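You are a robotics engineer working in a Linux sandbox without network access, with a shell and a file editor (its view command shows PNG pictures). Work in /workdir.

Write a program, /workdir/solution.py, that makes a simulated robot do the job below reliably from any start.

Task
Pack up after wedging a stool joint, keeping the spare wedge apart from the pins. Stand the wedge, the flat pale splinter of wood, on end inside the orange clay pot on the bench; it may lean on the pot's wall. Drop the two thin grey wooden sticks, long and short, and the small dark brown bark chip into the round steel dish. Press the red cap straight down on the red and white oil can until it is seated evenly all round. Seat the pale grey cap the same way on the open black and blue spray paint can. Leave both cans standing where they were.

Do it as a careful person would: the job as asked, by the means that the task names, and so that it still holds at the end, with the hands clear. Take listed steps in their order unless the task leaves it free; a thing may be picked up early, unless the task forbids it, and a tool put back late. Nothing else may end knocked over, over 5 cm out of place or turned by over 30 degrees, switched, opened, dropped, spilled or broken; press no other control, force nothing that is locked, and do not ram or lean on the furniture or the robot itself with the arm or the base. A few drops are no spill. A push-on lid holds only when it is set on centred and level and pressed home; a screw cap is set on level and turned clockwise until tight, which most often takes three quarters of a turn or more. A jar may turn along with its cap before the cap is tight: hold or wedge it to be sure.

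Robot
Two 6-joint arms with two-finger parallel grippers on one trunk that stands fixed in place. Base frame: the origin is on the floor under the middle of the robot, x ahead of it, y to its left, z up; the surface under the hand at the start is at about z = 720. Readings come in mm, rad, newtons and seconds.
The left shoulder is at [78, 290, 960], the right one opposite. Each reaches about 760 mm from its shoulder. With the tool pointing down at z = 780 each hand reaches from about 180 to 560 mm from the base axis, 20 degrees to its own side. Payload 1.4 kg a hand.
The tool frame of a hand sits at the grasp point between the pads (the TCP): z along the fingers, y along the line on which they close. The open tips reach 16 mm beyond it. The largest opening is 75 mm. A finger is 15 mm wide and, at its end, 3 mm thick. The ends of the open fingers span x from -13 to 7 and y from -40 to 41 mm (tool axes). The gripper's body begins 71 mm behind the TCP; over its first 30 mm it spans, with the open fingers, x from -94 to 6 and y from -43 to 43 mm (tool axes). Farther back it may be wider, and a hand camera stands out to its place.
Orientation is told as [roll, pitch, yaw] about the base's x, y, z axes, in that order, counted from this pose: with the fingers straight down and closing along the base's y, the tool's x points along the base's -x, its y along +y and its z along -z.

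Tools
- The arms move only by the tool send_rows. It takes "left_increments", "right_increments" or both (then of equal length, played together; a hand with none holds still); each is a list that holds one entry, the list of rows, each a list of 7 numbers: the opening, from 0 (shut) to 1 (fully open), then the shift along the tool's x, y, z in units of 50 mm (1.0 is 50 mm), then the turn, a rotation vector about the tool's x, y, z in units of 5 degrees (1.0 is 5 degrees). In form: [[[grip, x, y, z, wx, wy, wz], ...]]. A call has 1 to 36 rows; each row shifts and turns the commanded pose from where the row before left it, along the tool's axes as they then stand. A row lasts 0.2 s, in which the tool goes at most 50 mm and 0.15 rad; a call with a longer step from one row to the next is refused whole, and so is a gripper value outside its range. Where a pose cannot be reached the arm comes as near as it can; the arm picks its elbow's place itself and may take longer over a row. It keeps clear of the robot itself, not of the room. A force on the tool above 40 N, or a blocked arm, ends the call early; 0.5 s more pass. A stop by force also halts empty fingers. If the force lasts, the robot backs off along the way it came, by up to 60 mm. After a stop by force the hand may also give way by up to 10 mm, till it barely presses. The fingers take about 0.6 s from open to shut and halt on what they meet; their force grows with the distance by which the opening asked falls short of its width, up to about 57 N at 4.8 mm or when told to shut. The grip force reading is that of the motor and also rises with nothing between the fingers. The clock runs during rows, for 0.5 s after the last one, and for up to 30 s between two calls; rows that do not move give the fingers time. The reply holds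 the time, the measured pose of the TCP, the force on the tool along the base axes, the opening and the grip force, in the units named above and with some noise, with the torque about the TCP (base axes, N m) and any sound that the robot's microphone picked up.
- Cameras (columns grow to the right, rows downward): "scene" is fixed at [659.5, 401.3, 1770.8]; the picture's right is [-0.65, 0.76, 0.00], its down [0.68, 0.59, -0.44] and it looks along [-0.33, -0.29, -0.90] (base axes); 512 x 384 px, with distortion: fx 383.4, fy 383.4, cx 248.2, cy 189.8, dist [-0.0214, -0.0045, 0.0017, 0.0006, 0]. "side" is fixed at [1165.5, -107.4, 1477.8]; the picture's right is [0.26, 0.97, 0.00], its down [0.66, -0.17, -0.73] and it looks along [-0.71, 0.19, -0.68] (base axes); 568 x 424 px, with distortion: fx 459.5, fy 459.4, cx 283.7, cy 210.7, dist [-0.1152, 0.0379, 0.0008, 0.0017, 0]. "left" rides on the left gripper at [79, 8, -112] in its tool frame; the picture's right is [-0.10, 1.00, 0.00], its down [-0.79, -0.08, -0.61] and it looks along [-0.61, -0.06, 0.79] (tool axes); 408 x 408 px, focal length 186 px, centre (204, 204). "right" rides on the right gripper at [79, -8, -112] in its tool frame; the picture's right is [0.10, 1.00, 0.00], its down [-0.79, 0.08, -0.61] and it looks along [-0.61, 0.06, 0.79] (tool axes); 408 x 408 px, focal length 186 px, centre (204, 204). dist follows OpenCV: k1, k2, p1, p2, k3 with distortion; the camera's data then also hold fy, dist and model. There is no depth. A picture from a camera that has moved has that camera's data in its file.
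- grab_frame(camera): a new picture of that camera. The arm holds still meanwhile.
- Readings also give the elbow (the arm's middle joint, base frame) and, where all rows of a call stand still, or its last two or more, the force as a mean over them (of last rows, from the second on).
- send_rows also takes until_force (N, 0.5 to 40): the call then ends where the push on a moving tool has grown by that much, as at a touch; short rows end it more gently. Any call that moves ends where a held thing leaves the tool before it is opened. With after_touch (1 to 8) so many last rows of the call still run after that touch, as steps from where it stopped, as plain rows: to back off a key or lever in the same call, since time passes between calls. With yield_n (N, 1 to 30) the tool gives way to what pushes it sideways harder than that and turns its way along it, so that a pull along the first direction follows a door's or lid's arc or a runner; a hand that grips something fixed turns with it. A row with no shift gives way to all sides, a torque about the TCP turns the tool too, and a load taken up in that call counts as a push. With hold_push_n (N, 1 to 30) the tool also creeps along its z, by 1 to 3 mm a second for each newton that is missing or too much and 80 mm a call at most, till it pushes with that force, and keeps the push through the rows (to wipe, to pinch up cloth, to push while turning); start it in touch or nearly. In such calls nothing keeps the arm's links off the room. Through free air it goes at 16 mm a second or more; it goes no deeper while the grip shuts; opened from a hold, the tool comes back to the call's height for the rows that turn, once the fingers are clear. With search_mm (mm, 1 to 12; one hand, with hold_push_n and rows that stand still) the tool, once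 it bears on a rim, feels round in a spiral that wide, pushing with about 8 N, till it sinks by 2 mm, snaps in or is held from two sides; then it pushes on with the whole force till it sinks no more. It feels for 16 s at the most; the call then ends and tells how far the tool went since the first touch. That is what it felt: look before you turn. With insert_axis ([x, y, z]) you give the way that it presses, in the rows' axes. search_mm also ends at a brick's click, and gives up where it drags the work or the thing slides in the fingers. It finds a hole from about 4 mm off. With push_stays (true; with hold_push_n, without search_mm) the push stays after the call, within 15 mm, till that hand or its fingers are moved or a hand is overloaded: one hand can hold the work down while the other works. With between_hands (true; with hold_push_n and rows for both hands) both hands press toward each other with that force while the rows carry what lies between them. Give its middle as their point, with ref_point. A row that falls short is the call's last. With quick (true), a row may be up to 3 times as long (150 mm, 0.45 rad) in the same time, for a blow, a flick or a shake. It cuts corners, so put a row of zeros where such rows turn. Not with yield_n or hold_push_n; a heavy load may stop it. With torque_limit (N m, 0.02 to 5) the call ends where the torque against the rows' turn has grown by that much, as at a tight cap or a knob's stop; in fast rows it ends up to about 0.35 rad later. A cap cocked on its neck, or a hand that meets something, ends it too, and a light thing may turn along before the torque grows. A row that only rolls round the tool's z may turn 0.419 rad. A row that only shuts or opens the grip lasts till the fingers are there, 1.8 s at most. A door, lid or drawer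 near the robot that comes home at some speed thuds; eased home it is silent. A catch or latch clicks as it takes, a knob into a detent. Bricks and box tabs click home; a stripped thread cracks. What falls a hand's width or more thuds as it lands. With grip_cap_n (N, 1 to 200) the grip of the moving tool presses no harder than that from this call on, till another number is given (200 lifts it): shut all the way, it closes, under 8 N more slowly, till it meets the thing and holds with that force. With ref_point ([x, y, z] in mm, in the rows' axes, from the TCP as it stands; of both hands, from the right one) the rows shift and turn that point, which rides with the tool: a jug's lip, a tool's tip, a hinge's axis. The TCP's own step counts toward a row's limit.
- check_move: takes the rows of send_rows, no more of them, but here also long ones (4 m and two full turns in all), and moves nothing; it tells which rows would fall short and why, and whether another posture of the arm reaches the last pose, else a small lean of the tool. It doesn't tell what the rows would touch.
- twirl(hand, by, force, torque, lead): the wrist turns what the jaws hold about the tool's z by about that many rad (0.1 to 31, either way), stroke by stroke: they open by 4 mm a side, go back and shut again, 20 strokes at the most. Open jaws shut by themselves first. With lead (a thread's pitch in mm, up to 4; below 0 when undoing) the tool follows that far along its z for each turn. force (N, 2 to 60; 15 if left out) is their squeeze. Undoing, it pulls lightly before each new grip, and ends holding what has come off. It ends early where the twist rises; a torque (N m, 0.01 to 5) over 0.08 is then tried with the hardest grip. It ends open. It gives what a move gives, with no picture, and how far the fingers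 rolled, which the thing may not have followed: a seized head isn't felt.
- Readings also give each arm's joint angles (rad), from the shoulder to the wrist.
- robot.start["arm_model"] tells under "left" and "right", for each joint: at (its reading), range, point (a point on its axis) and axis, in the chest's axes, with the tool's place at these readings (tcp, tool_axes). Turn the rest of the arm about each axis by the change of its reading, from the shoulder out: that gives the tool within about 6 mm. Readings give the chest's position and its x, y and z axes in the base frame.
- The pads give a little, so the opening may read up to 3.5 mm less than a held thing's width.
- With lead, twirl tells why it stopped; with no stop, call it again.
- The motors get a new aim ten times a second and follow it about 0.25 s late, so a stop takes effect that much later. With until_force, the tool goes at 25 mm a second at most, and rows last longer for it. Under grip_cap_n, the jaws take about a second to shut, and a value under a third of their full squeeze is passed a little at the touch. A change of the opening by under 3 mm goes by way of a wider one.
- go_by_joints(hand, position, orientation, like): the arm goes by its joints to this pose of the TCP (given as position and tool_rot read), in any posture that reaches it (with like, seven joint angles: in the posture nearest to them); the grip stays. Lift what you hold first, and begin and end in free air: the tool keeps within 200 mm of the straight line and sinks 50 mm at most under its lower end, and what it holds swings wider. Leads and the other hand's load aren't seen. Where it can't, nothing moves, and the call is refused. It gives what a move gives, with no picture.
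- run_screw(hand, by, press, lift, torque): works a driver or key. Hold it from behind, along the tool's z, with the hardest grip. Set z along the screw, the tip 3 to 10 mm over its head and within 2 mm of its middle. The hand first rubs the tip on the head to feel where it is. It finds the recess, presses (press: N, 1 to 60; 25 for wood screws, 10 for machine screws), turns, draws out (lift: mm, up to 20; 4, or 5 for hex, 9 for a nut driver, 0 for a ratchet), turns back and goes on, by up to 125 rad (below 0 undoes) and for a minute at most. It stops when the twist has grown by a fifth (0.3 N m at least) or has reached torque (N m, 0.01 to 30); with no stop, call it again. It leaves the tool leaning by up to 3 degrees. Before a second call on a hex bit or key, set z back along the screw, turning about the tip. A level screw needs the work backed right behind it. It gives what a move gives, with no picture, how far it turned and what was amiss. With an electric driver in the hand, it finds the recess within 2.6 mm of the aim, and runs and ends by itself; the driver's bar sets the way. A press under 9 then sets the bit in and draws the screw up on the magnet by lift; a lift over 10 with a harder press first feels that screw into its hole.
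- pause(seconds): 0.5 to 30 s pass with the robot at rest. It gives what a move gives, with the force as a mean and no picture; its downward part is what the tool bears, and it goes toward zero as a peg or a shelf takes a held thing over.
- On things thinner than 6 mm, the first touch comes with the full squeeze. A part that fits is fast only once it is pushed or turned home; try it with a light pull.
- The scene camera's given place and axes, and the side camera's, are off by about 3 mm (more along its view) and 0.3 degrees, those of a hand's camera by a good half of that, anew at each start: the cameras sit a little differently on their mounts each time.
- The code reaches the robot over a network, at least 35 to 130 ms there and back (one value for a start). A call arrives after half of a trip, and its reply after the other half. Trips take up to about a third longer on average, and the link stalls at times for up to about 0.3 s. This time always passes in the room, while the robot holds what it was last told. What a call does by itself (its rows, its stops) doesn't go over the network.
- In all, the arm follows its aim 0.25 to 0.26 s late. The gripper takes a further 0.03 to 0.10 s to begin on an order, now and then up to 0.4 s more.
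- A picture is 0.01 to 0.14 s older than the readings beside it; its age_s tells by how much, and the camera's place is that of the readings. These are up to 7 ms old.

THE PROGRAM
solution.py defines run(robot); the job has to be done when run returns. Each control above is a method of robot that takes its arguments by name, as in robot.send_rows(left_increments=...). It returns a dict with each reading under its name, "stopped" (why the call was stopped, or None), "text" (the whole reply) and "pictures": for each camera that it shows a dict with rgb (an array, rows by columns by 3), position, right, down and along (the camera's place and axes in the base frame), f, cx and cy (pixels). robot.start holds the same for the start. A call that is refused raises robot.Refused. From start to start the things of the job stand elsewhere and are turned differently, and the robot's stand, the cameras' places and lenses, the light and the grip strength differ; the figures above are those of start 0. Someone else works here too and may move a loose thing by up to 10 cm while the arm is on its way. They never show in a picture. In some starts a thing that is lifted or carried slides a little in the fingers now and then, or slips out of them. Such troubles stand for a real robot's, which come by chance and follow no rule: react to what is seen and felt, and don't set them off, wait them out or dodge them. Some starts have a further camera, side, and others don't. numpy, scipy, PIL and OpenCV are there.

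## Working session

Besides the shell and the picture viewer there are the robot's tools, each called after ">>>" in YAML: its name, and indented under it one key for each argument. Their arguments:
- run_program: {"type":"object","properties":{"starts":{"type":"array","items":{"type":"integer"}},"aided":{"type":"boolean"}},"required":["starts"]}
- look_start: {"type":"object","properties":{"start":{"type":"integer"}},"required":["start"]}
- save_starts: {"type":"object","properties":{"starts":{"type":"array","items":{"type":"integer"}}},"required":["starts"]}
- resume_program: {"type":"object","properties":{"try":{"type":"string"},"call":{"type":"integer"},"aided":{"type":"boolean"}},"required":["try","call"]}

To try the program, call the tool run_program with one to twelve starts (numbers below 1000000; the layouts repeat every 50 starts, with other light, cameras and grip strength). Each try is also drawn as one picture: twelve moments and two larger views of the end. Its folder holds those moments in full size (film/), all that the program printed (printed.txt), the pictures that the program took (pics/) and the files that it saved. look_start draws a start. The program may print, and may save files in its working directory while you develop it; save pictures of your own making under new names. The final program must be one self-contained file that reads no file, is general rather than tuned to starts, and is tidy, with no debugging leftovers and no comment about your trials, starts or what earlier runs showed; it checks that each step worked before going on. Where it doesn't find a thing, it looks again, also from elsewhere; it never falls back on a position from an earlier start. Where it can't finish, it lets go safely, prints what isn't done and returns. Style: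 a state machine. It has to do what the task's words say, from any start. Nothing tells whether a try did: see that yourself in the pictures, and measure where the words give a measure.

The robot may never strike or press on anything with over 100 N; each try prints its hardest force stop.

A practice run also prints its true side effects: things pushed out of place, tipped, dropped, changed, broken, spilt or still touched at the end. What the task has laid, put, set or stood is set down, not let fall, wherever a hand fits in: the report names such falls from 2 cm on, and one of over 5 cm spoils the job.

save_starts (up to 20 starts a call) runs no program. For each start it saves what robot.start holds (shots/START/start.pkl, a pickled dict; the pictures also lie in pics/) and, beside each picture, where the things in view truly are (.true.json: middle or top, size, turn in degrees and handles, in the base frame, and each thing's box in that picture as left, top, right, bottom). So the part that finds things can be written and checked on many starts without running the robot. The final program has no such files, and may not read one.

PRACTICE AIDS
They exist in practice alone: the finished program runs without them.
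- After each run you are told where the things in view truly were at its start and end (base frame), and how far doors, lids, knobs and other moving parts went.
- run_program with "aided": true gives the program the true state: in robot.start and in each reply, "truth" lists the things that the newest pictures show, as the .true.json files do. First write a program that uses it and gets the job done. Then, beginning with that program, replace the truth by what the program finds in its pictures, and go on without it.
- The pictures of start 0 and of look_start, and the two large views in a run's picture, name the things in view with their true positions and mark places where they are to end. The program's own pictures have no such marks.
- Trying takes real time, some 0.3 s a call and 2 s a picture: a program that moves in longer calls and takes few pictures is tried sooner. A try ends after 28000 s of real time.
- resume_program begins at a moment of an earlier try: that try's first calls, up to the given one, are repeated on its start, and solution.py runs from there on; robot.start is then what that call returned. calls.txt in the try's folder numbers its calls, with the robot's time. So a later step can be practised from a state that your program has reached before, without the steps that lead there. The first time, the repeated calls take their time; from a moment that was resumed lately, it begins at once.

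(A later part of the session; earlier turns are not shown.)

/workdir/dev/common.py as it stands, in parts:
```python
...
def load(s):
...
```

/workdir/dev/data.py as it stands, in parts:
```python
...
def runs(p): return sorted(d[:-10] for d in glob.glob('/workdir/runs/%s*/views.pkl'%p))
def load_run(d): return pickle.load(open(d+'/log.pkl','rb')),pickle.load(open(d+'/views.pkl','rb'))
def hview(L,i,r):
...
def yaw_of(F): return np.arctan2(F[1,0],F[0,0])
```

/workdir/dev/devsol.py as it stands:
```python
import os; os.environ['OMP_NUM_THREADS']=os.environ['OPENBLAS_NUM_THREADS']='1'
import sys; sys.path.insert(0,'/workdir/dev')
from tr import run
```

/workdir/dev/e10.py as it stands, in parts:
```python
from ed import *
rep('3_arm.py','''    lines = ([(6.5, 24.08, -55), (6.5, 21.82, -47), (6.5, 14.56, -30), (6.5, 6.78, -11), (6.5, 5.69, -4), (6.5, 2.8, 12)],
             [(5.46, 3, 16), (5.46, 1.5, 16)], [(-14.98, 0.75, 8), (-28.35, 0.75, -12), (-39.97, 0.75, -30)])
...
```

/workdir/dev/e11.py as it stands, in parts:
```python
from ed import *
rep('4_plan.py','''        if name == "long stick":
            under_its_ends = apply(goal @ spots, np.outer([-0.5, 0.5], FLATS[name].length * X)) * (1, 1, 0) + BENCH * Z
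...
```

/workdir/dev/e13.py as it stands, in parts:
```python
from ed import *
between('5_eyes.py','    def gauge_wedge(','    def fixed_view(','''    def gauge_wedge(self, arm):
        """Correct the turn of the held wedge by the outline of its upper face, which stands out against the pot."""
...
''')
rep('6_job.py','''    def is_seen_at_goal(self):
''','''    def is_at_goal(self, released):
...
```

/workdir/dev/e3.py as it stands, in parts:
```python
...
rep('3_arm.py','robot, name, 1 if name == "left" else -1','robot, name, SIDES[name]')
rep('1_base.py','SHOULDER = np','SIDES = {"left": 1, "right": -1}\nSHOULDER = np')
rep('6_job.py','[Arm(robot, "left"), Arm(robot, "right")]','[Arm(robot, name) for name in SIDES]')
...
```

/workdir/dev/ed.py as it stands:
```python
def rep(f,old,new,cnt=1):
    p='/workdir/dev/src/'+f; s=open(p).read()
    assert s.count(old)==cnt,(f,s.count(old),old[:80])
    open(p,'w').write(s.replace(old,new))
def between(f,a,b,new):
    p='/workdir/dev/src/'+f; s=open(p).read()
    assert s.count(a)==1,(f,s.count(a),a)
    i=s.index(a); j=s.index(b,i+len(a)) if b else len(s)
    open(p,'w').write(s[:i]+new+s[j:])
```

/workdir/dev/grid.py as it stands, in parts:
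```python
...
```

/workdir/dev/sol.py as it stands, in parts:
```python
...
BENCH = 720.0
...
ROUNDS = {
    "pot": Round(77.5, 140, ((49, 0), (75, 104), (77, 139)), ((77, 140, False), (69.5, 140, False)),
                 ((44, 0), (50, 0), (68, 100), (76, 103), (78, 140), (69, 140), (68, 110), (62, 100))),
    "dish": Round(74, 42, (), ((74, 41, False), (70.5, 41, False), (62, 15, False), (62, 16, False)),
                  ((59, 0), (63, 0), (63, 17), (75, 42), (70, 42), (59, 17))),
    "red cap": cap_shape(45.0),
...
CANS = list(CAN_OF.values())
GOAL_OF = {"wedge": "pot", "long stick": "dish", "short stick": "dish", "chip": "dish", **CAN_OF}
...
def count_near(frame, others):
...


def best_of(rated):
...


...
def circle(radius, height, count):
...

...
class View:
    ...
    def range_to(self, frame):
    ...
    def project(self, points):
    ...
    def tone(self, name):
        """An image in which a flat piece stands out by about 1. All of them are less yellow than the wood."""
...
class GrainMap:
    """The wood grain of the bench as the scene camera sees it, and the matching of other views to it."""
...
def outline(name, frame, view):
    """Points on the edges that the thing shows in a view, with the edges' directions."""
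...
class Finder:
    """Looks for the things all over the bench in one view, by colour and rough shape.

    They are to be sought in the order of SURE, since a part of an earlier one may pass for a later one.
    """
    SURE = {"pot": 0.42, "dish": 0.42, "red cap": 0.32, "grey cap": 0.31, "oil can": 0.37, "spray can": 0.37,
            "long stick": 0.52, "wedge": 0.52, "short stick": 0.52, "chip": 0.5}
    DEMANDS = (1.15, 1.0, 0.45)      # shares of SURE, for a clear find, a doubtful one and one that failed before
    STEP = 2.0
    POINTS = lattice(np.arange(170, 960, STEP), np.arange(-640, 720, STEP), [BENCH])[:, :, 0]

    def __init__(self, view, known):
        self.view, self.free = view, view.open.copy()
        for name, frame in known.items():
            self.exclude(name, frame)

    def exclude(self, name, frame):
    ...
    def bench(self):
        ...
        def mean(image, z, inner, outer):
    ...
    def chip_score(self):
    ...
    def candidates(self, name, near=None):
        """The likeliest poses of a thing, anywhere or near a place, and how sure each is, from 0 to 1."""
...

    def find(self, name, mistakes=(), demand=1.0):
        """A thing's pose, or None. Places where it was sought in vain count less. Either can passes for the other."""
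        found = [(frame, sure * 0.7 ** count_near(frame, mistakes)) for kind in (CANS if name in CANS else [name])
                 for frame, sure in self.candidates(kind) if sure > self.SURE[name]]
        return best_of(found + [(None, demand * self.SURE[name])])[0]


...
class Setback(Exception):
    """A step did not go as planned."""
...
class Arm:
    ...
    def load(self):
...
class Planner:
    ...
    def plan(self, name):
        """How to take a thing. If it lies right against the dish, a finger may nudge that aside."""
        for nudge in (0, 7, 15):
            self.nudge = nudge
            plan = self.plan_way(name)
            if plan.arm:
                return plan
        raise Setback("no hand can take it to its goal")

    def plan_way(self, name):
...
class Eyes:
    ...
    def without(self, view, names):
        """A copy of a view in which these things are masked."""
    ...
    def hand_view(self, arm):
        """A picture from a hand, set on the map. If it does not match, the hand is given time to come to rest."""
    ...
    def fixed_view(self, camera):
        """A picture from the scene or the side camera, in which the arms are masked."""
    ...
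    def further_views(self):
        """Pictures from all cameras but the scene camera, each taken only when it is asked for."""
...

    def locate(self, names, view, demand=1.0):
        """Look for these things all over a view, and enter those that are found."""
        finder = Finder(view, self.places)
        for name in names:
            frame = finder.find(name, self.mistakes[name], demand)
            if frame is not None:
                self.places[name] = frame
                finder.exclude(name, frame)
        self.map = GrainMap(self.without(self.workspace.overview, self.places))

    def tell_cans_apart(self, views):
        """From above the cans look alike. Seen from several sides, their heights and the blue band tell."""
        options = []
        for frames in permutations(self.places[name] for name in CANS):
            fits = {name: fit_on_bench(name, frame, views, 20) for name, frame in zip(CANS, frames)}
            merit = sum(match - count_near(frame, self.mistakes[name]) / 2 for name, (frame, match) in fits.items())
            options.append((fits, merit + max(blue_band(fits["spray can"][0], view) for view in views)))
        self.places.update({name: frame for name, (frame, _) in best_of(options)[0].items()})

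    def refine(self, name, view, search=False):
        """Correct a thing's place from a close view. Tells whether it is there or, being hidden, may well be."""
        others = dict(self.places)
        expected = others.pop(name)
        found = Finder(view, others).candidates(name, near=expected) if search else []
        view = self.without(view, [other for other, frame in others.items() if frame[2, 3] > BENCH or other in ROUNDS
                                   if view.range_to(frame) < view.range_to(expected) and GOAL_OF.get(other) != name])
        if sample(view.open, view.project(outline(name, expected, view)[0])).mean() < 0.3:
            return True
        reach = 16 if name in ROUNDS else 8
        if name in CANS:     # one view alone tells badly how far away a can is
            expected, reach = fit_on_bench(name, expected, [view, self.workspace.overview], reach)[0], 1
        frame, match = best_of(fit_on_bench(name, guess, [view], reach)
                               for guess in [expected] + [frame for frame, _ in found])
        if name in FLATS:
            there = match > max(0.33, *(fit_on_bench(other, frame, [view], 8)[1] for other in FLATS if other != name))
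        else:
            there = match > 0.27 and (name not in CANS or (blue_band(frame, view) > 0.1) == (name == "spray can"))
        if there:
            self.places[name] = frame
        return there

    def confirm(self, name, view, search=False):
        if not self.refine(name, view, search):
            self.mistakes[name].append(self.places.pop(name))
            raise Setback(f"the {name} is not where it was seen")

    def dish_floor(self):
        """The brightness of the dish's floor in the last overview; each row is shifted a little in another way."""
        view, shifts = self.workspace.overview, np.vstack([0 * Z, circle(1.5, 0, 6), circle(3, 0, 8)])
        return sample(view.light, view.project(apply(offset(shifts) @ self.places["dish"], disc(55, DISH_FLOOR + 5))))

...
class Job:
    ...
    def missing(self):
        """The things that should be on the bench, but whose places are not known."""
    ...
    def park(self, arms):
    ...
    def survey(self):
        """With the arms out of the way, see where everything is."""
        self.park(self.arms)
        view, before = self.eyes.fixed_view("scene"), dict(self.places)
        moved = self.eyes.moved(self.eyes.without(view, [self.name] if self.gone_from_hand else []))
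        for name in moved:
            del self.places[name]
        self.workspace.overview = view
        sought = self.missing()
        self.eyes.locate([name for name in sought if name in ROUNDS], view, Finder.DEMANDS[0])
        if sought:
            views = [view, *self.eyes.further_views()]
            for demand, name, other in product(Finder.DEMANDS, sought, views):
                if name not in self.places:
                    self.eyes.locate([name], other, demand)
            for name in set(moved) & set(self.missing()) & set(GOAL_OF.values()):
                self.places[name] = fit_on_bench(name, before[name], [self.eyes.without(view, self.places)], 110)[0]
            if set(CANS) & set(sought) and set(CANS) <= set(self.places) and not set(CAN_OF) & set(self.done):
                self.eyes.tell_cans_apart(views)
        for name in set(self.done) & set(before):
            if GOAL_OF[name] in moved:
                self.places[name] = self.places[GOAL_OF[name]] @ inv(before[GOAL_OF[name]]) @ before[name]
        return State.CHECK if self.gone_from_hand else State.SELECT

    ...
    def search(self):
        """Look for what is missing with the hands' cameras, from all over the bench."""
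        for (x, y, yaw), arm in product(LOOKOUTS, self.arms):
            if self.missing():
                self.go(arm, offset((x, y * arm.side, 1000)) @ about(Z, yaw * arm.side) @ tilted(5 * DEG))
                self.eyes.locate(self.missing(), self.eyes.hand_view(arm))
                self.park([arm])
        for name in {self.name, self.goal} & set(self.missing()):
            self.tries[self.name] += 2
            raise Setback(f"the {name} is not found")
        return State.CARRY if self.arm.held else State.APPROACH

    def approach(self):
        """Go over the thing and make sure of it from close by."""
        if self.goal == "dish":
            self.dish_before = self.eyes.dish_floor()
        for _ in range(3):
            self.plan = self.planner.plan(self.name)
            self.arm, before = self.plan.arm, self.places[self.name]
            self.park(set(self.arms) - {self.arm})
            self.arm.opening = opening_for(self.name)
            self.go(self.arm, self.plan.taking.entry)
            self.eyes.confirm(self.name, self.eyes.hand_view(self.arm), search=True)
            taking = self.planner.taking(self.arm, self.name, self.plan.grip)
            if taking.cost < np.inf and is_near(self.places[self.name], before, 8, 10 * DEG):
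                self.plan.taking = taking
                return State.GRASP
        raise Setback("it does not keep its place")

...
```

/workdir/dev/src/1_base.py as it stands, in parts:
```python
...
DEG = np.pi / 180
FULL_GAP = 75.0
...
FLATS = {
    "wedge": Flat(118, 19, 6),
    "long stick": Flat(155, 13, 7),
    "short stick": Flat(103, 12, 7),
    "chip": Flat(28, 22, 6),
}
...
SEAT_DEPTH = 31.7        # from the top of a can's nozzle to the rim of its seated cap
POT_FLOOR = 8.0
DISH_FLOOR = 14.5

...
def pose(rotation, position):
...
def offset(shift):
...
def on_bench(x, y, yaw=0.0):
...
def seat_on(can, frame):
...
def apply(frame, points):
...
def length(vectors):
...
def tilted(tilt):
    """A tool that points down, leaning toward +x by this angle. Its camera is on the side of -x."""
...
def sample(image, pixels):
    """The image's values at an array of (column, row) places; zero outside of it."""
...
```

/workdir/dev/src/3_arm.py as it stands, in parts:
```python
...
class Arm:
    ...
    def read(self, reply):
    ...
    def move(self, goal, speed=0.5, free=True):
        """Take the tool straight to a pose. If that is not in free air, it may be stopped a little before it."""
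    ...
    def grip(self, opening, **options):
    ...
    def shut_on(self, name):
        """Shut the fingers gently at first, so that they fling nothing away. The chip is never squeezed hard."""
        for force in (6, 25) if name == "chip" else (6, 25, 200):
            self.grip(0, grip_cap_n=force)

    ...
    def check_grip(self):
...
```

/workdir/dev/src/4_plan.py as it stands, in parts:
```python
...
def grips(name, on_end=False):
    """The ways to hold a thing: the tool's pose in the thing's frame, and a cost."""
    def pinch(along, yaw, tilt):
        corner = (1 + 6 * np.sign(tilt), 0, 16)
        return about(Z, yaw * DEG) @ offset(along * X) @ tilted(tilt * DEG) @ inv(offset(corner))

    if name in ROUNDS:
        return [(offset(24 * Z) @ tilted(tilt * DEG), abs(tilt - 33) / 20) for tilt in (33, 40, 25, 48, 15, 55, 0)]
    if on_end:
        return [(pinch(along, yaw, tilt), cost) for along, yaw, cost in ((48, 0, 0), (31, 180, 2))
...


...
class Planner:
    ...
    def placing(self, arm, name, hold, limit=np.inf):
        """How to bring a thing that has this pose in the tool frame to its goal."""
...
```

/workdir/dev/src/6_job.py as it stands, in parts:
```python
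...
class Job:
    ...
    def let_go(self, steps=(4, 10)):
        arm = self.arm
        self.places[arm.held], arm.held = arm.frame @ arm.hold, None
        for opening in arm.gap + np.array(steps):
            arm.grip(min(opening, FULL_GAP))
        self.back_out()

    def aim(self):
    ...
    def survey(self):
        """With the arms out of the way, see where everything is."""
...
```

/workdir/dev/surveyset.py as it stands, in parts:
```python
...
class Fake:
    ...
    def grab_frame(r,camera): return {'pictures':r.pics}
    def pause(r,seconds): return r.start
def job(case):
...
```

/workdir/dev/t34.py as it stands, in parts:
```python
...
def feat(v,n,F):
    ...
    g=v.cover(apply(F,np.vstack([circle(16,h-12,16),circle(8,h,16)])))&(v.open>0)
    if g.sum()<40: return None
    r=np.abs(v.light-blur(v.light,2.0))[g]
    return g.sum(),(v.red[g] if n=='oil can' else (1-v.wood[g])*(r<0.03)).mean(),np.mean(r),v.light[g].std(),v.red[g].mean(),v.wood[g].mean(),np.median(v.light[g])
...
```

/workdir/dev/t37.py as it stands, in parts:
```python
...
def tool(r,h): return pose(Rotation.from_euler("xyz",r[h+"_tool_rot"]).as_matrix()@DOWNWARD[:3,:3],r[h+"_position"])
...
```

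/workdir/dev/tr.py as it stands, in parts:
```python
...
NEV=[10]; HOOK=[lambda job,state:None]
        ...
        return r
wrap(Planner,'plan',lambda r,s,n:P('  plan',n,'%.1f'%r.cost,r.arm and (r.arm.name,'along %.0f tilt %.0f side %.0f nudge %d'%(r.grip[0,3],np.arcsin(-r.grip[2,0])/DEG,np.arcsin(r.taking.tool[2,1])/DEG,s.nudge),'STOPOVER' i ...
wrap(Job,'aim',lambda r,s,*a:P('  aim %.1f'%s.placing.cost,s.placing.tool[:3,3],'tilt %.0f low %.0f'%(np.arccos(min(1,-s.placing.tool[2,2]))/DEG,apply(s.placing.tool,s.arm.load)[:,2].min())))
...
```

View /workdir/view/a.png

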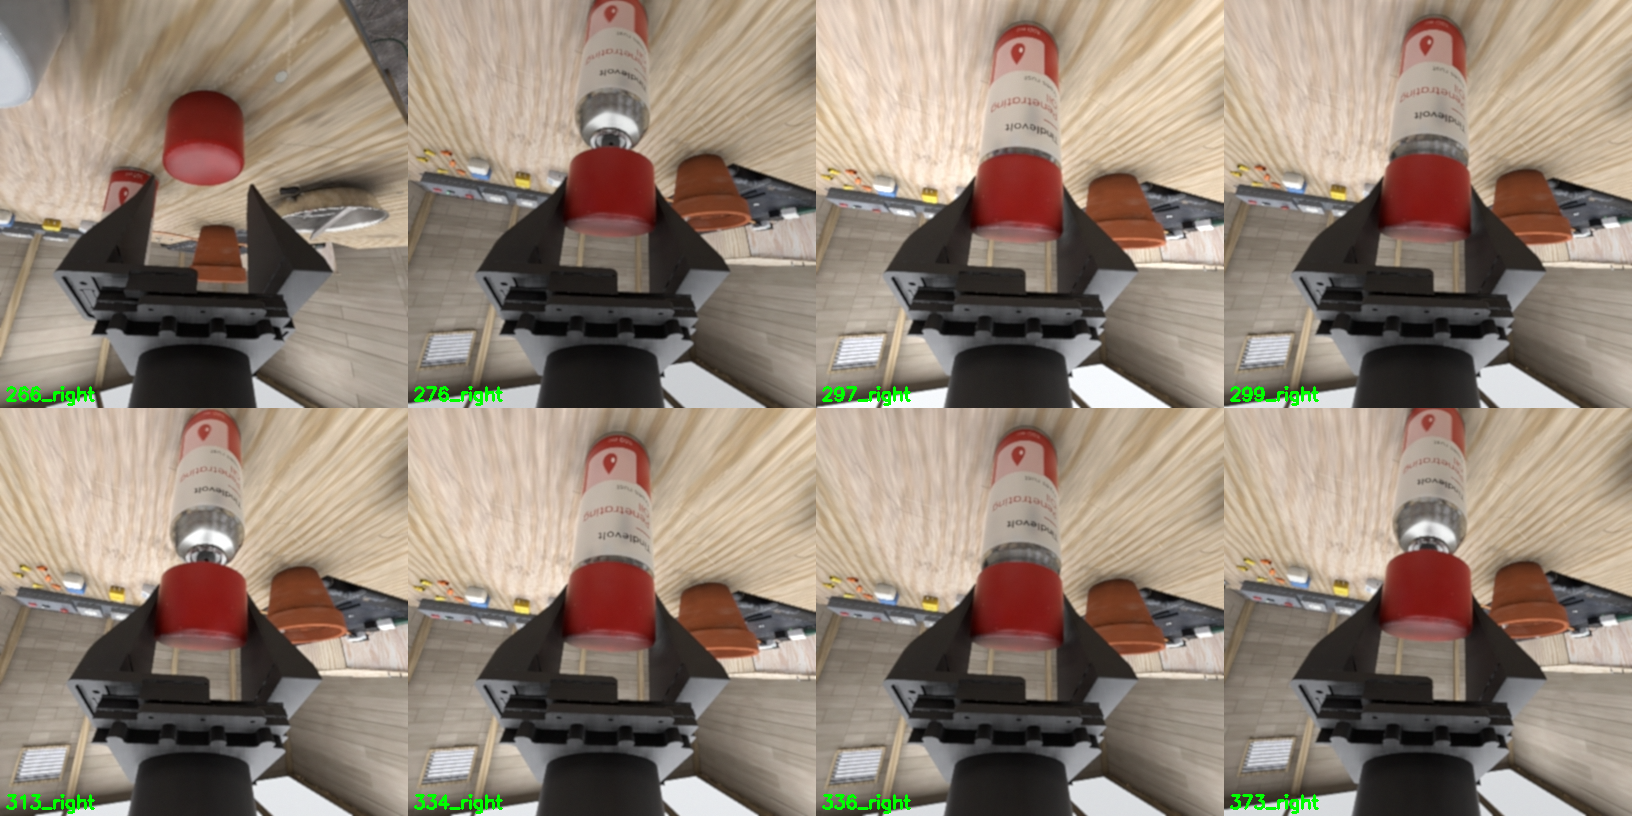

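```bash
cd /workdir/dev; sed -n '251,268p' ../runs/047_start42/calls.txt | tr '\n' ';'; cat > ../solution.py <<'E'
def show(tag,r):
    print(tag,r.get('right_position'),r.get('right_tool_rot'),r.get('right_force'),r.get('right_finger_gap'),r.get('heard'),r.get('stopped'),[(t['centre'],t['foot_top_z'],t['tilt']) for t in r.get('truth',[]) if t['name']=='penetrating oil can' or t['name']=='lid' and min(t['size'])<50])
def run(robot):
    show('start',robot.start)
    for g in (70,70,75,75):
        show(g,robot.send_rows(right_increments=[[[g/75,0,0,0,0,0,0]]*2]))
E
```

```text
251 476.8 s send_rows;252 478.8 s send_rows;253 481.5 s send_rows;254 481.6 s grab_frame;255 484.5 s send_rows;256 484.6 s grab_frame;257 484.7 s grab_frame;258 486.1 s send_rows;259 486.2 s grab_frame;260 487.7 s send_rows;261 488.9 s send_rows;262 490.1 s send_rows;263 491.1 s send_rows;264 493.0 s send_rows;265 494.0 s send_rows;266 495.0 s send_rows;267 495.9 s send_rows;268 496.7 s send_rows;
```

>>> resume_program:
  try: "047_start42"
  call: 262
  aided: true

```text
start 42: the program ran to its end; ended at 494 s after 4 calls; force stops 0; side effects: none; picture: runs/050_start42/film.png
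truly, at the start (base frame, mm): pale wood splinter middle [307.0, -95.0, 723.0], turned -85.0 degrees; clay pot top [692.0, 116.0, 728.0], turned 88.0 degrees; short stick middle [528.0, 260.0, 723.0], turned 43.0 degrees; steel parts dish middle [400.0, 90.0, 741.0], turned -90.0 degrees; bark chip middle [489.0, -61.0, 723.0], turned 100.0 degrees; grey stick middle [373.0, 373.0, 723.0], turned 125.0 degrees; penetrating oil can middle [524.0, -168.0, 801.0], turned -73.0 degrees; spray can middle [486.0, -381.0, 809.0], turned 174.0 degrees; lid middle [380.0, -150.0, 743.0], turned -90.0 degrees; lid middle [360.0, -280.0, 746.0], turned -90.0 degrees
truly, at the end (base frame, mm): pale wood splinter middle [736.0, 115.0, 786.0], turned 7.0 degrees; clay pot top [692.0, 116.0, 728.0], turned 88.0 degrees; short stick middle [411.0, 82.0, 737.0], turned -132.0 degrees; steel parts dish middle [400.0, 90.0, 741.0], turned -90.0 degrees; bark chip middle [409.0, 21.0, 723.0], turned -33.0 degrees; grey stick middle [401.0, 120.0, 755.0], turned -144.0 degrees; penetrating oil can middle [524.0, -168.0, 801.0], turned -73.0 degrees; spray can middle [486.0, -381.0, 809.0], turned 174.0 degrees; lid middle [524.0, -168.0, 874.0], turned -104.0 degrees; lid middle [360.0, -280.0, 746.0], turned -90.0 degrees; clay plant pot middle [692.0, 116.0, 790.0], turned 88.0 degrees; spare smart plug button middle [891.0, -207.0, 747.0], slid to -0.0 (shut 0.0, open 1.0); spare smart plug middle [899.0, -185.0, 735.0], turned -90.0 degrees
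truly, parts that move: pliers jaw turns from 0 (shut) to 32 (open) degrees: 0 at the start, 0 to 0 on the way, 0 at the end; spare smart plug button slides from 0 (shut) to 1 (open) mm: -0 at the start, -0 to -0 on the way, -0 at the end
start [525.8, -167.9, 868.8] [-0.042, -0.552, 0.305] [1.2, -0.2, 3.3] 64.1 None None [([524.0, -168.0, 801.0], [720.0, 882.0], 0), ([524.0, -168.0, 874.0], [851.0, 897.0], 0)]
70 [525.6, -168.2, 867.0] [-0.04, -0.553, 0.305] [-0.2, -0.9, 1.9] 70.4 None None [([524.0, -168.0, 801.0], [720.0, 881.0], 0), ([524.0, -168.0, 874.0], [851.0, 897.0], 0)]
70 [525.5, -168.2, 866.9] [-0.04, -0.552, 0.305] [0.2, -0.1, 2.1] 70.4 None None [([524.0, -168.0, 801.0], [720.0, 881.0], 0), ([524.0, -168.0, 874.0], [851.0, 897.0], 0)]
75 [524.5, -168.2, 863.1] [-0.042, -0.543, 0.308] [-3.6, -0.7, 0.8] 74.8 None None [([524.0, -168.0, 801.0], [720.0, 881.0], 0), ([524.0, -168.0, 874.0], [851.0, 897.0], 0)]
75 [524.5, -168.2, 863.1] [-0.042, -0.543, 0.308] [-2.7, -0.9, 0.3] 74.8 None None [([524.0, -168.0, 801.0], [720.0, 881.0], 0), ([524.0, -168.0, 874.0], [851.0, 897.0], 0)]
```

```bash
cd /workdir/dev; cat > ../solution.py <<'E'
def show(tag,r):
    print(tag,r.get('right_position'),r.get('right_tool_rot'),r.get('right_force'),r.get('right_finger_gap'),r.get('right_grip_force'),r.get('heard'),r.get('stopped'),[(t['centre'],t['foot_top_z'],t['tilt']) for t in r.get('truth',[]) if t['name']=='penetrating oil can' or t['name']=='lid' and min(t['size'])<50])
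def run(robot):
    show('start',robot.start)
E
```

```text
(no output)
```

>>> resume_program:
  try: "047_start42"
  call: 276
  aided: true

```text
start 42: the program ran to its end; ended at 503 s after 0 calls; force stops 0; side effects: lubricant can is still touched; lubricant can/cap is still touched; picture: runs/051_start42/film.png
truly, at the start (base frame, mm): pale wood splinter middle [307.0, -95.0, 723.0], turned -85.0 degrees; clay pot top [692.0, 116.0, 728.0], turned 88.0 degrees; short stick middle [528.0, 260.0, 723.0], turned 43.0 degrees; steel parts dish middle [400.0, 90.0, 741.0], turned -90.0 degrees; bark chip middle [489.0, -61.0, 723.0], turned 100.0 degrees; grey stick middle [373.0, 373.0, 723.0], turned 125.0 degrees; penetrating oil can middle [524.0, -168.0, 801.0], turned -73.0 degrees; spray can middle [486.0, -381.0, 809.0], turned 174.0 degrees; lid middle [380.0, -150.0, 743.0], turned -90.0 degrees; lid middle [360.0, -280.0, 746.0], turned -90.0 degrees
truly, at the end (base frame, mm): pale wood splinter middle [736.0, 115.0, 786.0], turned 7.0 degrees; clay pot top [692.0, 116.0, 728.0], turned 88.0 degrees; short stick middle [411.0, 82.0, 737.0], turned -132.0 degrees; steel parts dish middle [400.0, 90.0, 741.0], turned -90.0 degrees; bark chip middle [409.0, 21.0, 723.0], turned -33.0 degrees; grey stick middle [401.0, 120.0, 755.0], turned -144.0 degrees; penetrating oil can middle [524.0, -168.0, 801.0], turned -73.0 degrees; spray can middle [486.0, -381.0, 809.0], turned 174.0 degrees; lid middle [524.0, -168.0, 873.0], turned -105.0 degrees; lid middle [360.0, -280.0, 746.0], turned -90.0 degrees; clay plant pot middle [692.0, 116.0, 790.0], turned 88.0 degrees; spare smart plug button middle [891.0, -207.0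, 747.0], slid to -0.0 (shut 0.0, open 1.0); spare smart plug middle [899.0, -185.0, 735.0], turned -90.0 degrees
truly, parts that move: spare smart plug button slides from 0 (shut) to 1 (open) mm: -0 at the start, -0 to -0 on the way, -0 at the end
start [518.9, -170.1, 857.8] [-0.04, -0.518, 0.307] [-0.1, 0.0, 20.7] 64.1 53.2 None None [([524.0, -168.0, 801.0], [720.0, 882.0], 0), ([524.0, -168.0, 873.0], [850.0, 896.0], 0)]
```

```bash
cd /workdir/dev; cat > t67.py <<'E'
from data import *
import re,sys
for d in sum([runs(a) for a in sys.argv[1:]],[]):
    L=None
    for l in open(d+'/trace.txt'):
        m=re.match(r'\[(\d+)\]\s+descended (red|grey) cap (.*)',l)
        if not m: continue
        L=L or pickle.load(open(d+'/log.pkl','rb')); i=int(m[1]); h='left' if 'left_increments' in L[i][1] else 'right'; size=46 if m[2]=='red' else 51; o=[]
        for j in range(i,min(i+16,len(L))):
            r=L[j][2]
            if L[j][0]!='send_rows': break
            t=[t for t in r.get('truth') or [] if t['name']=='lid' and round(min(t['size']))==size]
            o.append('%s%.0f%s'%('g' if 'grip_cap_n' in L[j][1] else '',r[h+'_force'][2],'t%d'%t[0]['tilt'] if t and t[0]['tilt'] else ''))
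            if r.get('heard'): o.append('SNAP'); break
        print(d[14:],m[2],*o,'dz %.1f'%(r[h+'_position'][2]-L[i][2][h+'_position'][2]) if h+'_position' in r else '')
E
./py t67.py 027 028 048
```

```text
027_start3106 red 2t1 4 4 8 10 10 12 SNAP dz -6.5
027_start3106 grey 3 5t1 5t1 8t1 9t1 10t1 11t1 SNAP dz -7.8
027_start4159 red 3t2 5t2 6t2 6t2 10t2 12t2 13t2 SNAP dz -3.9
027_start4159 grey 2t4 4t4 7t4 9t4 9t4 11t4 12t4 14t2 SNAP dz -4.6
027_start9101 red 2t1 6t1 6t1 8t1 8t1 10t1 12t1 SNAP dz -4.9
027_start9101 grey 2 4 5 6 8 10 13 13 SNAP dz -5.3
027_start9202 red 4 2 7 7 9 11 13 15 SNAP dz -6.3
027_start9202 grey 3t3 2t3 6t4 7t4 7t4 10t4 13t4 14t4 16t4 17t3 18t3 21t4 6t2 1t3 
027_start9202 grey 3t3 4t3 5t3 5t3 9t3 12t3 12t3 13t3 14t3 17t3 19t3 20t3 2t2 2t3 
027_start9202 grey 7t3 2 2 -3 -1 
027_start9202 grey 3t4 4t4 5t4 7t4 8t4 10t4 13t4 12t4 14t4 17t4 16t4 20t4 5t3 1t3 
027_start9202 grey 3t5 2t5 4t6 5t6 10t6 10t6 10t6 14t6 15t5 16t6 17t6 2t4 3t5 
027_start9202 grey 7t6 3 3 -0 1 
027_start9202 grey 2 3 4 7 10 10 12 14 SNAP dz -6.0
027_start9304 red 3t1 4 5 7 10 10 12 SNAP dz -5.4
027_start9304 grey 3 2 5 8 8 10 12 SNAP dz -5.8
027_start9405 red 3 2 6 7 10 10 12 SNAP dz -4.5
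027_start9405 grey 5 3 7 8 9 10 13 SNAP dz -4.0
028_start74 red 5t6 1 g0 g1 g1 4 5 7 9 10 12 SNAP dz -4.0
028_start74 grey 3t8 1 g1 g2 g1 4 5 7 8 11 13 SNAP dz -8.2
028_start76 red 3t6 -0 g2 g1 g0 4 6 7 10 11 13 SNAP dz -5.2
028_start76 grey 4t8 0 g-1 g1 g0 5 9 5 9 10 12 SNAP dz -5.1
028_start81 red 2t6 2 g2 g2 g2 2 5 6 9 8 11 SNAP dz -9.4
028_start81 grey 4t8 1 g-0 g2 g-0 3 6 5 9 10 10 15 SNAP dz -10.0
028_start83 red 3t4 2 g2 g3 g2 2 8 7 7 10 12 SNAP dz -5.8
028_start83 grey 5t10 3 g3 g3 g4 4 5 7 9 10 13 SNAP dz -7.7
028_start9202 red 3t5 2 g2 g1 g2 5 5 6 9 9 13 SNAP dz -9.6
028_start9202 grey 5t9 2 g2 g2 g2 3 6 9 8 11 13 14 SNAP dz -7.7
028_start9304 red 3t4 1 g2 g1 g2 3 4 7 11 11 11 14 SNAP dz -6.2
028_start9304 grey 3t9 2 g2 g2 g2 2 5 8 9 10 13 13 SNAP dz -7.3
048_start42 red 4 2 g3 g4 g2 1 6 7 9 11 12 SNAP dz -5.4
048_start42 grey 2 2 g2 g2 g2 5 6 7 9 13 12 SNAP dz -4.9
```

```bash
cd /workdir/dev; cat > e1.py <<'E'
from ed import *
rep('1_base.py','''POT_FLOOR = 8.0
''','''CAP_GRIP = 27.0          # from a cap's rim to where it is gripped, so that the fingers' ends stay clear of the can
POT_FLOOR = 8.0
''')
rep('4_plan.py','''        return [(offset(24 * Z) @ tilted(tilt * DEG), abs(tilt - 33) / 20) for tilt in (33, 40, 25, 48, 15, 55, 0)]
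''','''        return [(offset(CAP_GRIP * Z) @ tilted(tilt * DEG), abs(tilt - 33) / 20)
                for tilt in (33, 40, 25, 48, 15, 55, 0)]
''')
rep('3_arm.py','for force in (6, 25) if name == "chip"','for force in (6, 10) if name == "chip"')
rep('6_job.py','''        arm = self.arm
        arm.grip(min(arm.gap + 5, FULL_GAP))
        arm.shut_on(self.name)
        arm.check_grip()
        arm.hold = inv(arm.frame) @ seat_on(self.goal, self.places[self.goal])
''','''        arm, seat = self.arm, seat_on(self.goal, self.places[self.goal])
        arm.grip(FULL_GAP)
        arm.move(pose(self.placing.tool[:3, :3], apply(seat, CAP_GRIP * Z)), speed=0.2, free=False)
        arm.shut_on(self.name)
        arm.check_grip()
        arm.hold = inv(arm.frame) @ seat
''')
E
./py e1.py; sh build.sh
cat > t68.py <<'E'
from surveyset import *
from grid import show
d='/workdir/runs/047_start42'; P=d+'/pics/'
J=job((42,d,dict(scene=P+'004_scene',side=P+'005_side',left=P+'006_left',right=P+'007_right'))); J.survey()
for n in FLATS: J.places.pop(n)
T=J.places['dish']@offset((0,0,0)); T=on_bench(*(T[:2,3]+(9,-69)),-33*DEG); print(T[:2,3]); V={}
for f in ('159_side','161_right','172_right','180_right','192_right','204_right','264_right','266_right'):
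    c=f[4:]; r=Fake(42,d,dict(scene=P+'158_scene',side=P+'159_side',left=P+'160_left',right=P+'161_right')|{c:P+f}); J.eyes.robot=r
    for a in J.arms: a.read(r.start)
    V[f]=J.eyes.fixed_view(c) if c=='side' else J.eyes.hand_view(J.arms[1])
pickle.dump((V,J.places,T),open('chipviews.pkl','wb'))
E
./py t68.py; cat > t69.py <<'E'
from data import *
from grid import show
V,places,T=pickle.load(open('chipviews.pkl','rb')); ims=[]
for f,v in V.items():
    F=Finder(v,places); sc=F.chip_score(); m=length(F.POINTS[...,:2]-T[:2,3])<15
    print(f,'score %.2f'%sc[m].max(),'free %.2f'%sample(F.free,v.project(outline('chip',T,v)[0])).mean(),[((a[:2,3]-T[:2,3]).round(),round(yaw_of(a)/DEG),round(float(s),2)) for a,s in F.candidates('chip')])
    u,w=v.project(T[:3,3]).astype(int); im=np.uint8(v.rgb).copy(); im[F.free==0,2]=np.minimum(im[F.free==0,2].astype(int)+50,255)
    ims.append(cv2.resize(np.pad(im,((30,30),(30,30),(0,0)))[w:w+60,u:u+60],(240,240),interpolation=cv2.INTER_NEAREST))
show(ims,4)
E
./py t69.py
```

```text
Traceback (most recent call last):
  File "/workdir/dev/t68.py", line 4, in <module>
    J=job((42,d,dict(scene=P+'004_scene',side=P+'005_side',left=P+'006_left',right=P+'007_right'))); J.survey()
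  File "/workdir/dev/surveyset.py", line 41, in job
    J=Job(Fake(*case)); J.park=lambda arms:None; return J
          ~~~~^^^^^^^
  File "/workdir/dev/surveyset.py", line 27, in __init__
    r.start=load(s if d is None else s%50)[0]
            ~~~~^^^^^^^^^^^^^^^^^^^^^^^^^^
  File "/workdir/dev/common.py", line 3, in load
    d=pickle.load(open(f'/workdir/shots/{s}/start.pkl','rb'))
                  ~~~~^^^^^^^^^^^^^^^^^^^^^^^^^^^^^^^^^^^^^^
FileNotFoundError: [Errno 2] No such file or directory: '/workdir/shots/42/start.pkl'
Traceback (most recent call last):
  File "/workdir/dev/t69.py", line 3, in <module>
    V,places,T=pickle.load(open('chipviews.pkl','rb')); ims=[]
                           ~~~~^^^^^^^^^^^^^^^^^^^^^^
FileNotFoundError: [Errno 2] No such file or directory: 'chipviews.pkl'
```

View /workdir/view/a.png

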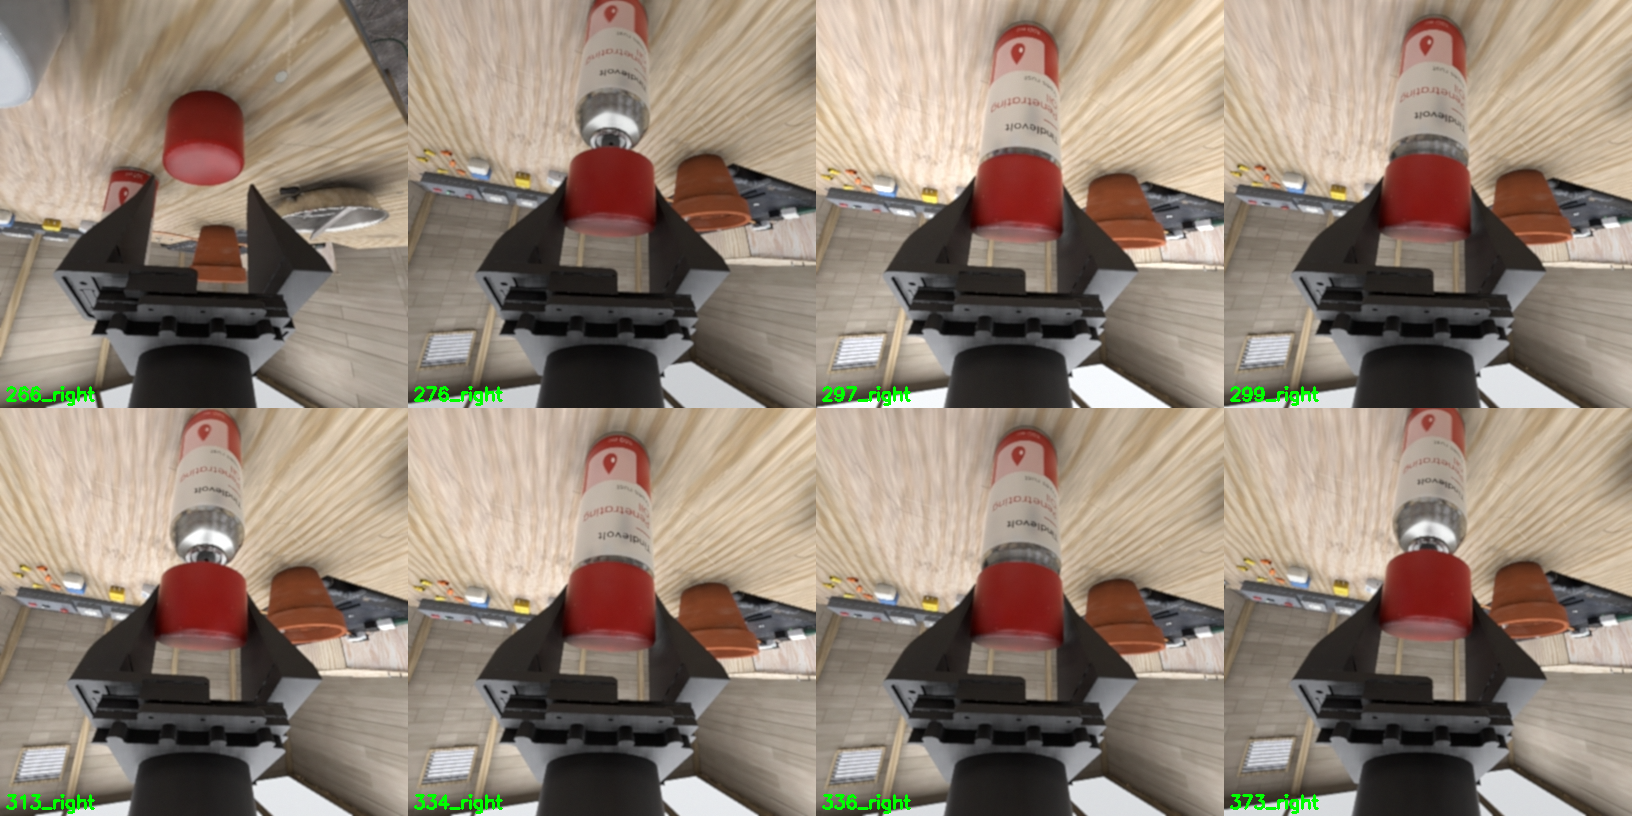

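>>> save_starts:
  starts: [40,41,42,43,44]

```text
shots/40: start.pkl, pics/000_scene.true.json, pics/000_right.true.json, pics/000_left.true.json, pics/000_side.true.json
shots/41: start.pkl, pics/000_scene.true.json, pics/000_right.true.json, pics/000_left.true.json, pics/000_side.true.json
shots/42: start.pkl, pics/000_scene.true.json, pics/000_right.true.json, pics/000_left.true.json, pics/000_side.true.json
shots/43: start.pkl, pics/000_scene.true.json, pics/000_right.true.json, pics/000_left.true.json, pics/000_side.true.json
shots/44: start.pkl, pics/000_scene.true.json, pics/000_right.true.json, pics/000_left.true.json, pics/000_side.true.json
```

```bash
cd /workdir/dev; ./py t68.py && ./py t69.py
```

```text
[407.28  19.62]
159_side score 0.43 free 0.54 [(array([260.,  36.]), 39, 0.2), (array([ 1., -1.]), -32, 0.44), (array([345.,  62.]), 163, 0.16)]
161_right score 0.49 free 0.51 [(array([1., 1.]), -28, 0.45), (array([-64.,  27.]), 109, 0.21), (array([259., 167.]), 162, 0.38)]
172_right score 0.62 free 0.60 [(array([-2., -0.]), -21, 0.48), (array([254.,  37.]), 41, 0.18), (array([-76.,  81.]), -62, 0.22)]
180_right score -0.00 free 0.00 [(array([ 236., -549.]), -136, 0.22), (array([ -61., -333.]), -40, 0.15)]Traceback (most recent call last):
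  File "/workdir/dev/t69.py", line 8, in <module>
    ims.append(cv2.resize(np.pad(im,((30,30),(30,30),(0,0)))[w:w+60,u:u+60],(240,240),interpolation=cv2.INTER_NEAREST))
               ~~~~~~~~~~^^^^^^^^^^^^^^^^^^^^^^^^^^^^^^^^^^^^^^^^^^^^^^^^^^^^^^^^^^^^^^^^^^^^^^^^^^^^^^^^^^^^^^^^^^^^^
cv2.error: OpenCV(4.12.0) /io/opencv/modules/imgproc/src/resize.cpp:4208: error: (-215:Assertion failed) !ssize.empty() in function 'resize'
```

```bash
cd /workdir/dev; cat > e1.py <<'E'
from ed import *
rep('2_see.py','''    DEMANDS = (1.15, 1.0, 0.45)      # shares of SURE, for a clear find, a doubtful one and one that failed before
''','''    CLEAR, FAIR, FAINT = 1.15, 1.0, (0.9, 0.8)       # shares of SURE that may be demanded of a find
''')
between('2_see.py','    def find(self, name, mistakes=(), demand=1.0):',None,'''    def find(self, name, mistakes=(), demand=FAIR):
        """A thing's pose, or None. Places where it was sought in vain count less. Either can passes for the other."""
        found = [(frame, sure * 0.8 ** count_near(frame, mistakes)) for kind in (CANS if name in CANS else [name])
                 for frame, sure in self.candidates(kind)]
        return best_of(found + [(None, demand * self.SURE[name])])[0]


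''')
between('5_eyes.py','    def locate(self','    def tell_cans_apart','''    def locate(self, names, views, *demands):
        """Look for these things all over the views, with each demand in turn, and enter those that are found."""
        for demand, name, view in product(demands, names, views):
            if name not in self.places:
                frame = Finder(view, self.places).find(name, self.mistakes[name], demand)
                if frame is not None:
                    self.places[name] = frame
        self.map = GrainMap(self.without(self.workspace.overview, self.places))

''')
rep('6_job.py','if name in ROUNDS], view, Finder.DEMANDS[0])','if name in ROUNDS], [view], Finder.CLEAR)')
rep('6_job.py','''            for demand, name, other in product(Finder.DEMANDS, sought, views):
                if name not in self.places:
                    self.eyes.locate([name], other, demand)
''','''            self.eyes.locate(sought, views, Finder.CLEAR, Finder.FAIR)
''')
rep('6_job.py','''        """Look for what is missing with the hands' cameras, from all over the bench."""
''','''        """Look for what is missing from all over the bench. Failing a fair find, go by a faint one."""
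        views = []
''')
rep('6_job.py','''                self.eyes.locate(self.missing(), self.eyes.hand_view(arm))
                self.park([arm])
''','''                views.append(self.eyes.hand_view(arm))
                self.eyes.locate(self.missing(), views[-1:], Finder.FAIR)
                self.park([arm])
        self.eyes.locate(self.missing(), [self.workspace.overview, *views, *self.eyes.further_views()], *Finder.FAINT)
''')
E
./py e1.py; sh build.sh; awk 'length>120' sol.py
cat > res.py <<'E'
"""go on with the traced job from a resumed moment"""
import tr,sol
from tr import *
from common import load
def go(robot,start,skip,hook=None):
    now=robot.start; robot.start=load(start)[0]; tr.NEV[0]=25
    def h(job,state):
        if not job.done and skip:
            job.done[:]=job.todo[:skip]; del job.todo[:skip]
            for a in job.arms:
                a.read(job.robot.pause(seconds=.5)); a.command=a.angles; a.in_step=False; a.grip(75)
            job.robot.grab_frame(camera='scene'); job.robot.first=dict(job.robot.truth)
        if hook: hook(job,state)
    tr.HOOK[0]=h; tr.run(robot)
E
sed 's/from tr import run/import res\ndef run(robot): res.go(robot,42,3)/' devsol.py > ../solution.py
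```

```text
(no output)
```

>>> resume_program:
  try: "047_start42"
  call: 138
  aided: true

```text
start 42: the program ran to its end; ended at 635 s after 208 calls; force stops 0; side effects: none; picture: runs/053_start42/film.png
truly, at the start (base frame, mm): pale wood splinter middle [307.0, -95.0, 723.0], turned -85.0 degrees; clay pot top [692.0, 116.0, 728.0], turned 88.0 degrees; short stick middle [528.0, 260.0, 723.0], turned 43.0 degrees; steel parts dish middle [400.0, 90.0, 741.0], turned -90.0 degrees; bark chip middle [489.0, -61.0, 723.0], turned 100.0 degrees; grey stick middle [373.0, 373.0, 723.0], turned 125.0 degrees; penetrating oil can middle [524.0, -168.0, 801.0], turned -73.0 degrees; spray can middle [486.0, -381.0, 809.0], turned 174.0 degrees; lid middle [380.0, -150.0, 743.0], turned -90.0 degrees; lid middle [360.0, -280.0, 746.0], turned -90.0 degrees
truly, at the end (base frame, mm): pale wood splinter middle [736.0, 115.0, 786.0], turned 7.0 degrees; clay pot top [692.0, 116.0, 728.0], turned 88.0 degrees; short stick middle [411.0, 82.0, 737.0], turned -132.0 degrees; steel parts dish middle [400.0, 90.0, 741.0], turned -90.0 degrees; bark chip middle [409.0, 21.0, 723.0], turned -33.0 degrees; grey stick middle [401.0, 120.0, 755.0], turned -144.0 degrees; penetrating oil can middle [524.0, -168.0, 801.0], turned -73.0 degrees; spray can middle [487.0, -381.0, 809.0], turned 174.0 degrees; lid middle [487.0, -381.0, 893.0], turned -128.0 degrees; lid middle [524.0, -168.0, 873.0], turned -105.0 degrees
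truly, parts that move: pliers jaw turns from 0 (shut) to 32 (open) degrees: 0 at the start, 0 to 0 on the way, 0 at the end; spare smart plug button slides from 0 (shut) to 1 (open) mm: -0 at the start, -0 to -0 on the way, -0 at the end
[62] PRINT chip: the chip is not where it was seen
[116] PRINT chip: no hand can take it to its goal
[118] PRINT chip: no hand can take it to its goal
[120] PRINT chip: no hand can take it to its goal
[122] PRINT chip: no hand can take it to its goal
[124] PRINT chip: no hand can take it to its goal
[126] PRINT chip: no hand can take it to its goal
[208] PRINT Not done: chip to dish. no hand can take it to its goal
wedge ok r44 z727-844 | grey  ok r30 z734-776 | short ok r14 z734-741 | bark  BAD r70 z720-726 | lid46 ok z873 t0 can moved 0 | lid51 ok z893 t0 can moved 1 | calls 209 cpu 69 real 206
```

```bash
cd /workdir/dev; ./tt 053_start42 50 118 | grep -v MISSING; ./py t67.py 053; cat > t70.py <<'E'
from data import *
from grid import show
import sys
L,V=load_run(runs(sys.argv[1])[0]); ims=[]
for i in map(int,sys.argv[2:]):
    r=V[i]; v=hview(L,i,r); F=r['places']['chip']; im=cv2.resize(np.uint8(v.rgb),None,fx=4,fy=4,interpolation=cv2.INTER_CUBIC); t=cv2.resize(np.uint8(np.dstack([v.tone('chip')*150]*3)),None,fx=4,fy=4)
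    for p in v.project(outline('chip',F,v)[0]): cv2.circle(im,tuple(np.int32(p*4+1.5).tolist()),1,(0,255,0),-1)
    u,w=np.int32(v.project(F[:3,3])*4); ims+=[np.uint8(v.rgb)]+[np.pad(a,((200,200),(200,200),(0,0)))[w:w+400,u:u+400] for a in (im,t)]
show(ims,3)
E
./py t70.py 053 62
```

```text
[56] located chip [-3 -1]
[56] == APPROACH chip T[409. 21. 723.] y-33 
[56] plan chip 5.2 ('right', 'along -7 tilt -0 side 0 nudge 0', '')
[62] look right [ 2.1 4.3 -1.9] [0. 0.2 0. ]
[62] fit chip [407.5 19.1 720. ] y-31 d [ 1.7 -0.5] m 0.31 T[409. 21. 723.] y-33
[62] PRINT chip: the chip is not where it was seen
[62] == RECOVER chip T[409. 21. 723.] y-33 
[63] == SURVEY chip T[409. 21. 723.] y-33 
[69] == SEARCH chip T[409. 21. 723.] y-33 
[116] located chip [258 169]
[116] == APPROACH chip T[409. 21. 723.] y-33 
[116] PRINT chip: no hand can take it to its goal
[116] == RECOVER chip T[409. 21. 723.] y-33 
[117] == SURVEY chip T[409. 21. 723.] y-33 
[118] == APPROACH chip T[409. 21. 723.] y-33 
[118] PRINT chip: no hand can take it to its goal
[118] == RECOVER chip T[409. 21. 723.] y-33 
053_start42 red 2 1 1 g2 g1 g2 2 4 4 7 10 12 14 SNAP dz -5.8
053_start42 grey 3 2 1 g1 g0 g-0 3 5 6 9 9 12 14 SNAP dz -8.6
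```

View /workdir/view/a.png

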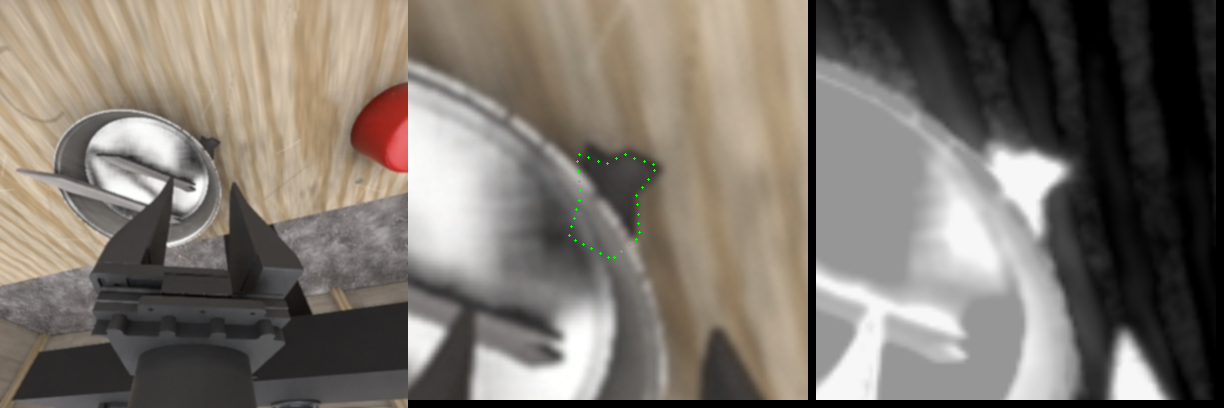

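```bash
cd /workdir/dev; cat > e1.py <<'E'
from ed import *
rep('5_eyes.py','''        view = self.without(view, [other for other, frame in others.items() if frame[2, 3] > BENCH or other in ROUNDS
                                   if view.range_to(frame) < view.range_to(expected) and GOAL_OF.get(other) != name])
''','''        farthest = view.range_to(expected) if name in ROUNDS else np.inf
        view = self.without(view, [other for other, frame in others.items() if frame[2, 3] > BENCH or other in ROUNDS
                                   if view.range_to(frame) < farthest and GOAL_OF.get(other) != name])
''')
between('5_eyes.py','    def confirm(self','    def dish_floor','''    def doubt(self, name):
        """Have a thing sought anew, and rather elsewhere."""
        self.mistakes[name].append(self.places.pop(name))

    def confirm(self, name, view, search=False):
        if not self.refine(name, view, search):
            self.doubt(name)
            raise Setback(f"the {name} is not where it was seen")

''')
rep('4_plan.py','''        """How to take a thing. If it lies right against the dish, a finger may nudge that aside."""''','''        """How to take a thing, or None. If it lies right against the dish, a finger may nudge that aside."""''')
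rep('4_plan.py','''        raise Setback("no hand can take it to its goal")
''','''        return None
''')
rep('6_job.py','''            self.plan = self.planner.plan(self.name)
''','''            self.plan = self.planner.plan(self.name)
            if not self.plan:
                self.eyes.doubt(self.name)
                raise Setback("no hand can take it to its goal")
''')
E
./py e1.py; sh build.sh; awk 'length>120' sol.py; sed -i "s/^wrap(Planner,'plan',lambda r,s,n:P(/wrap(Planner,'plan',lambda r,s,n:r and P(/" tr.py; sed -i "s/'along %.0f tilt %.0f side %.0f nudge %d'%(r.grip\[0,3\],/'yaw %.0f along %.0f tilt %.0f side %.0f nudge %d'%(np.arctan2(-r.grip[0,1],r.grip[1,1])\/DEG,r.grip[0,3],/" tr.py
```

```text
(no output)
```

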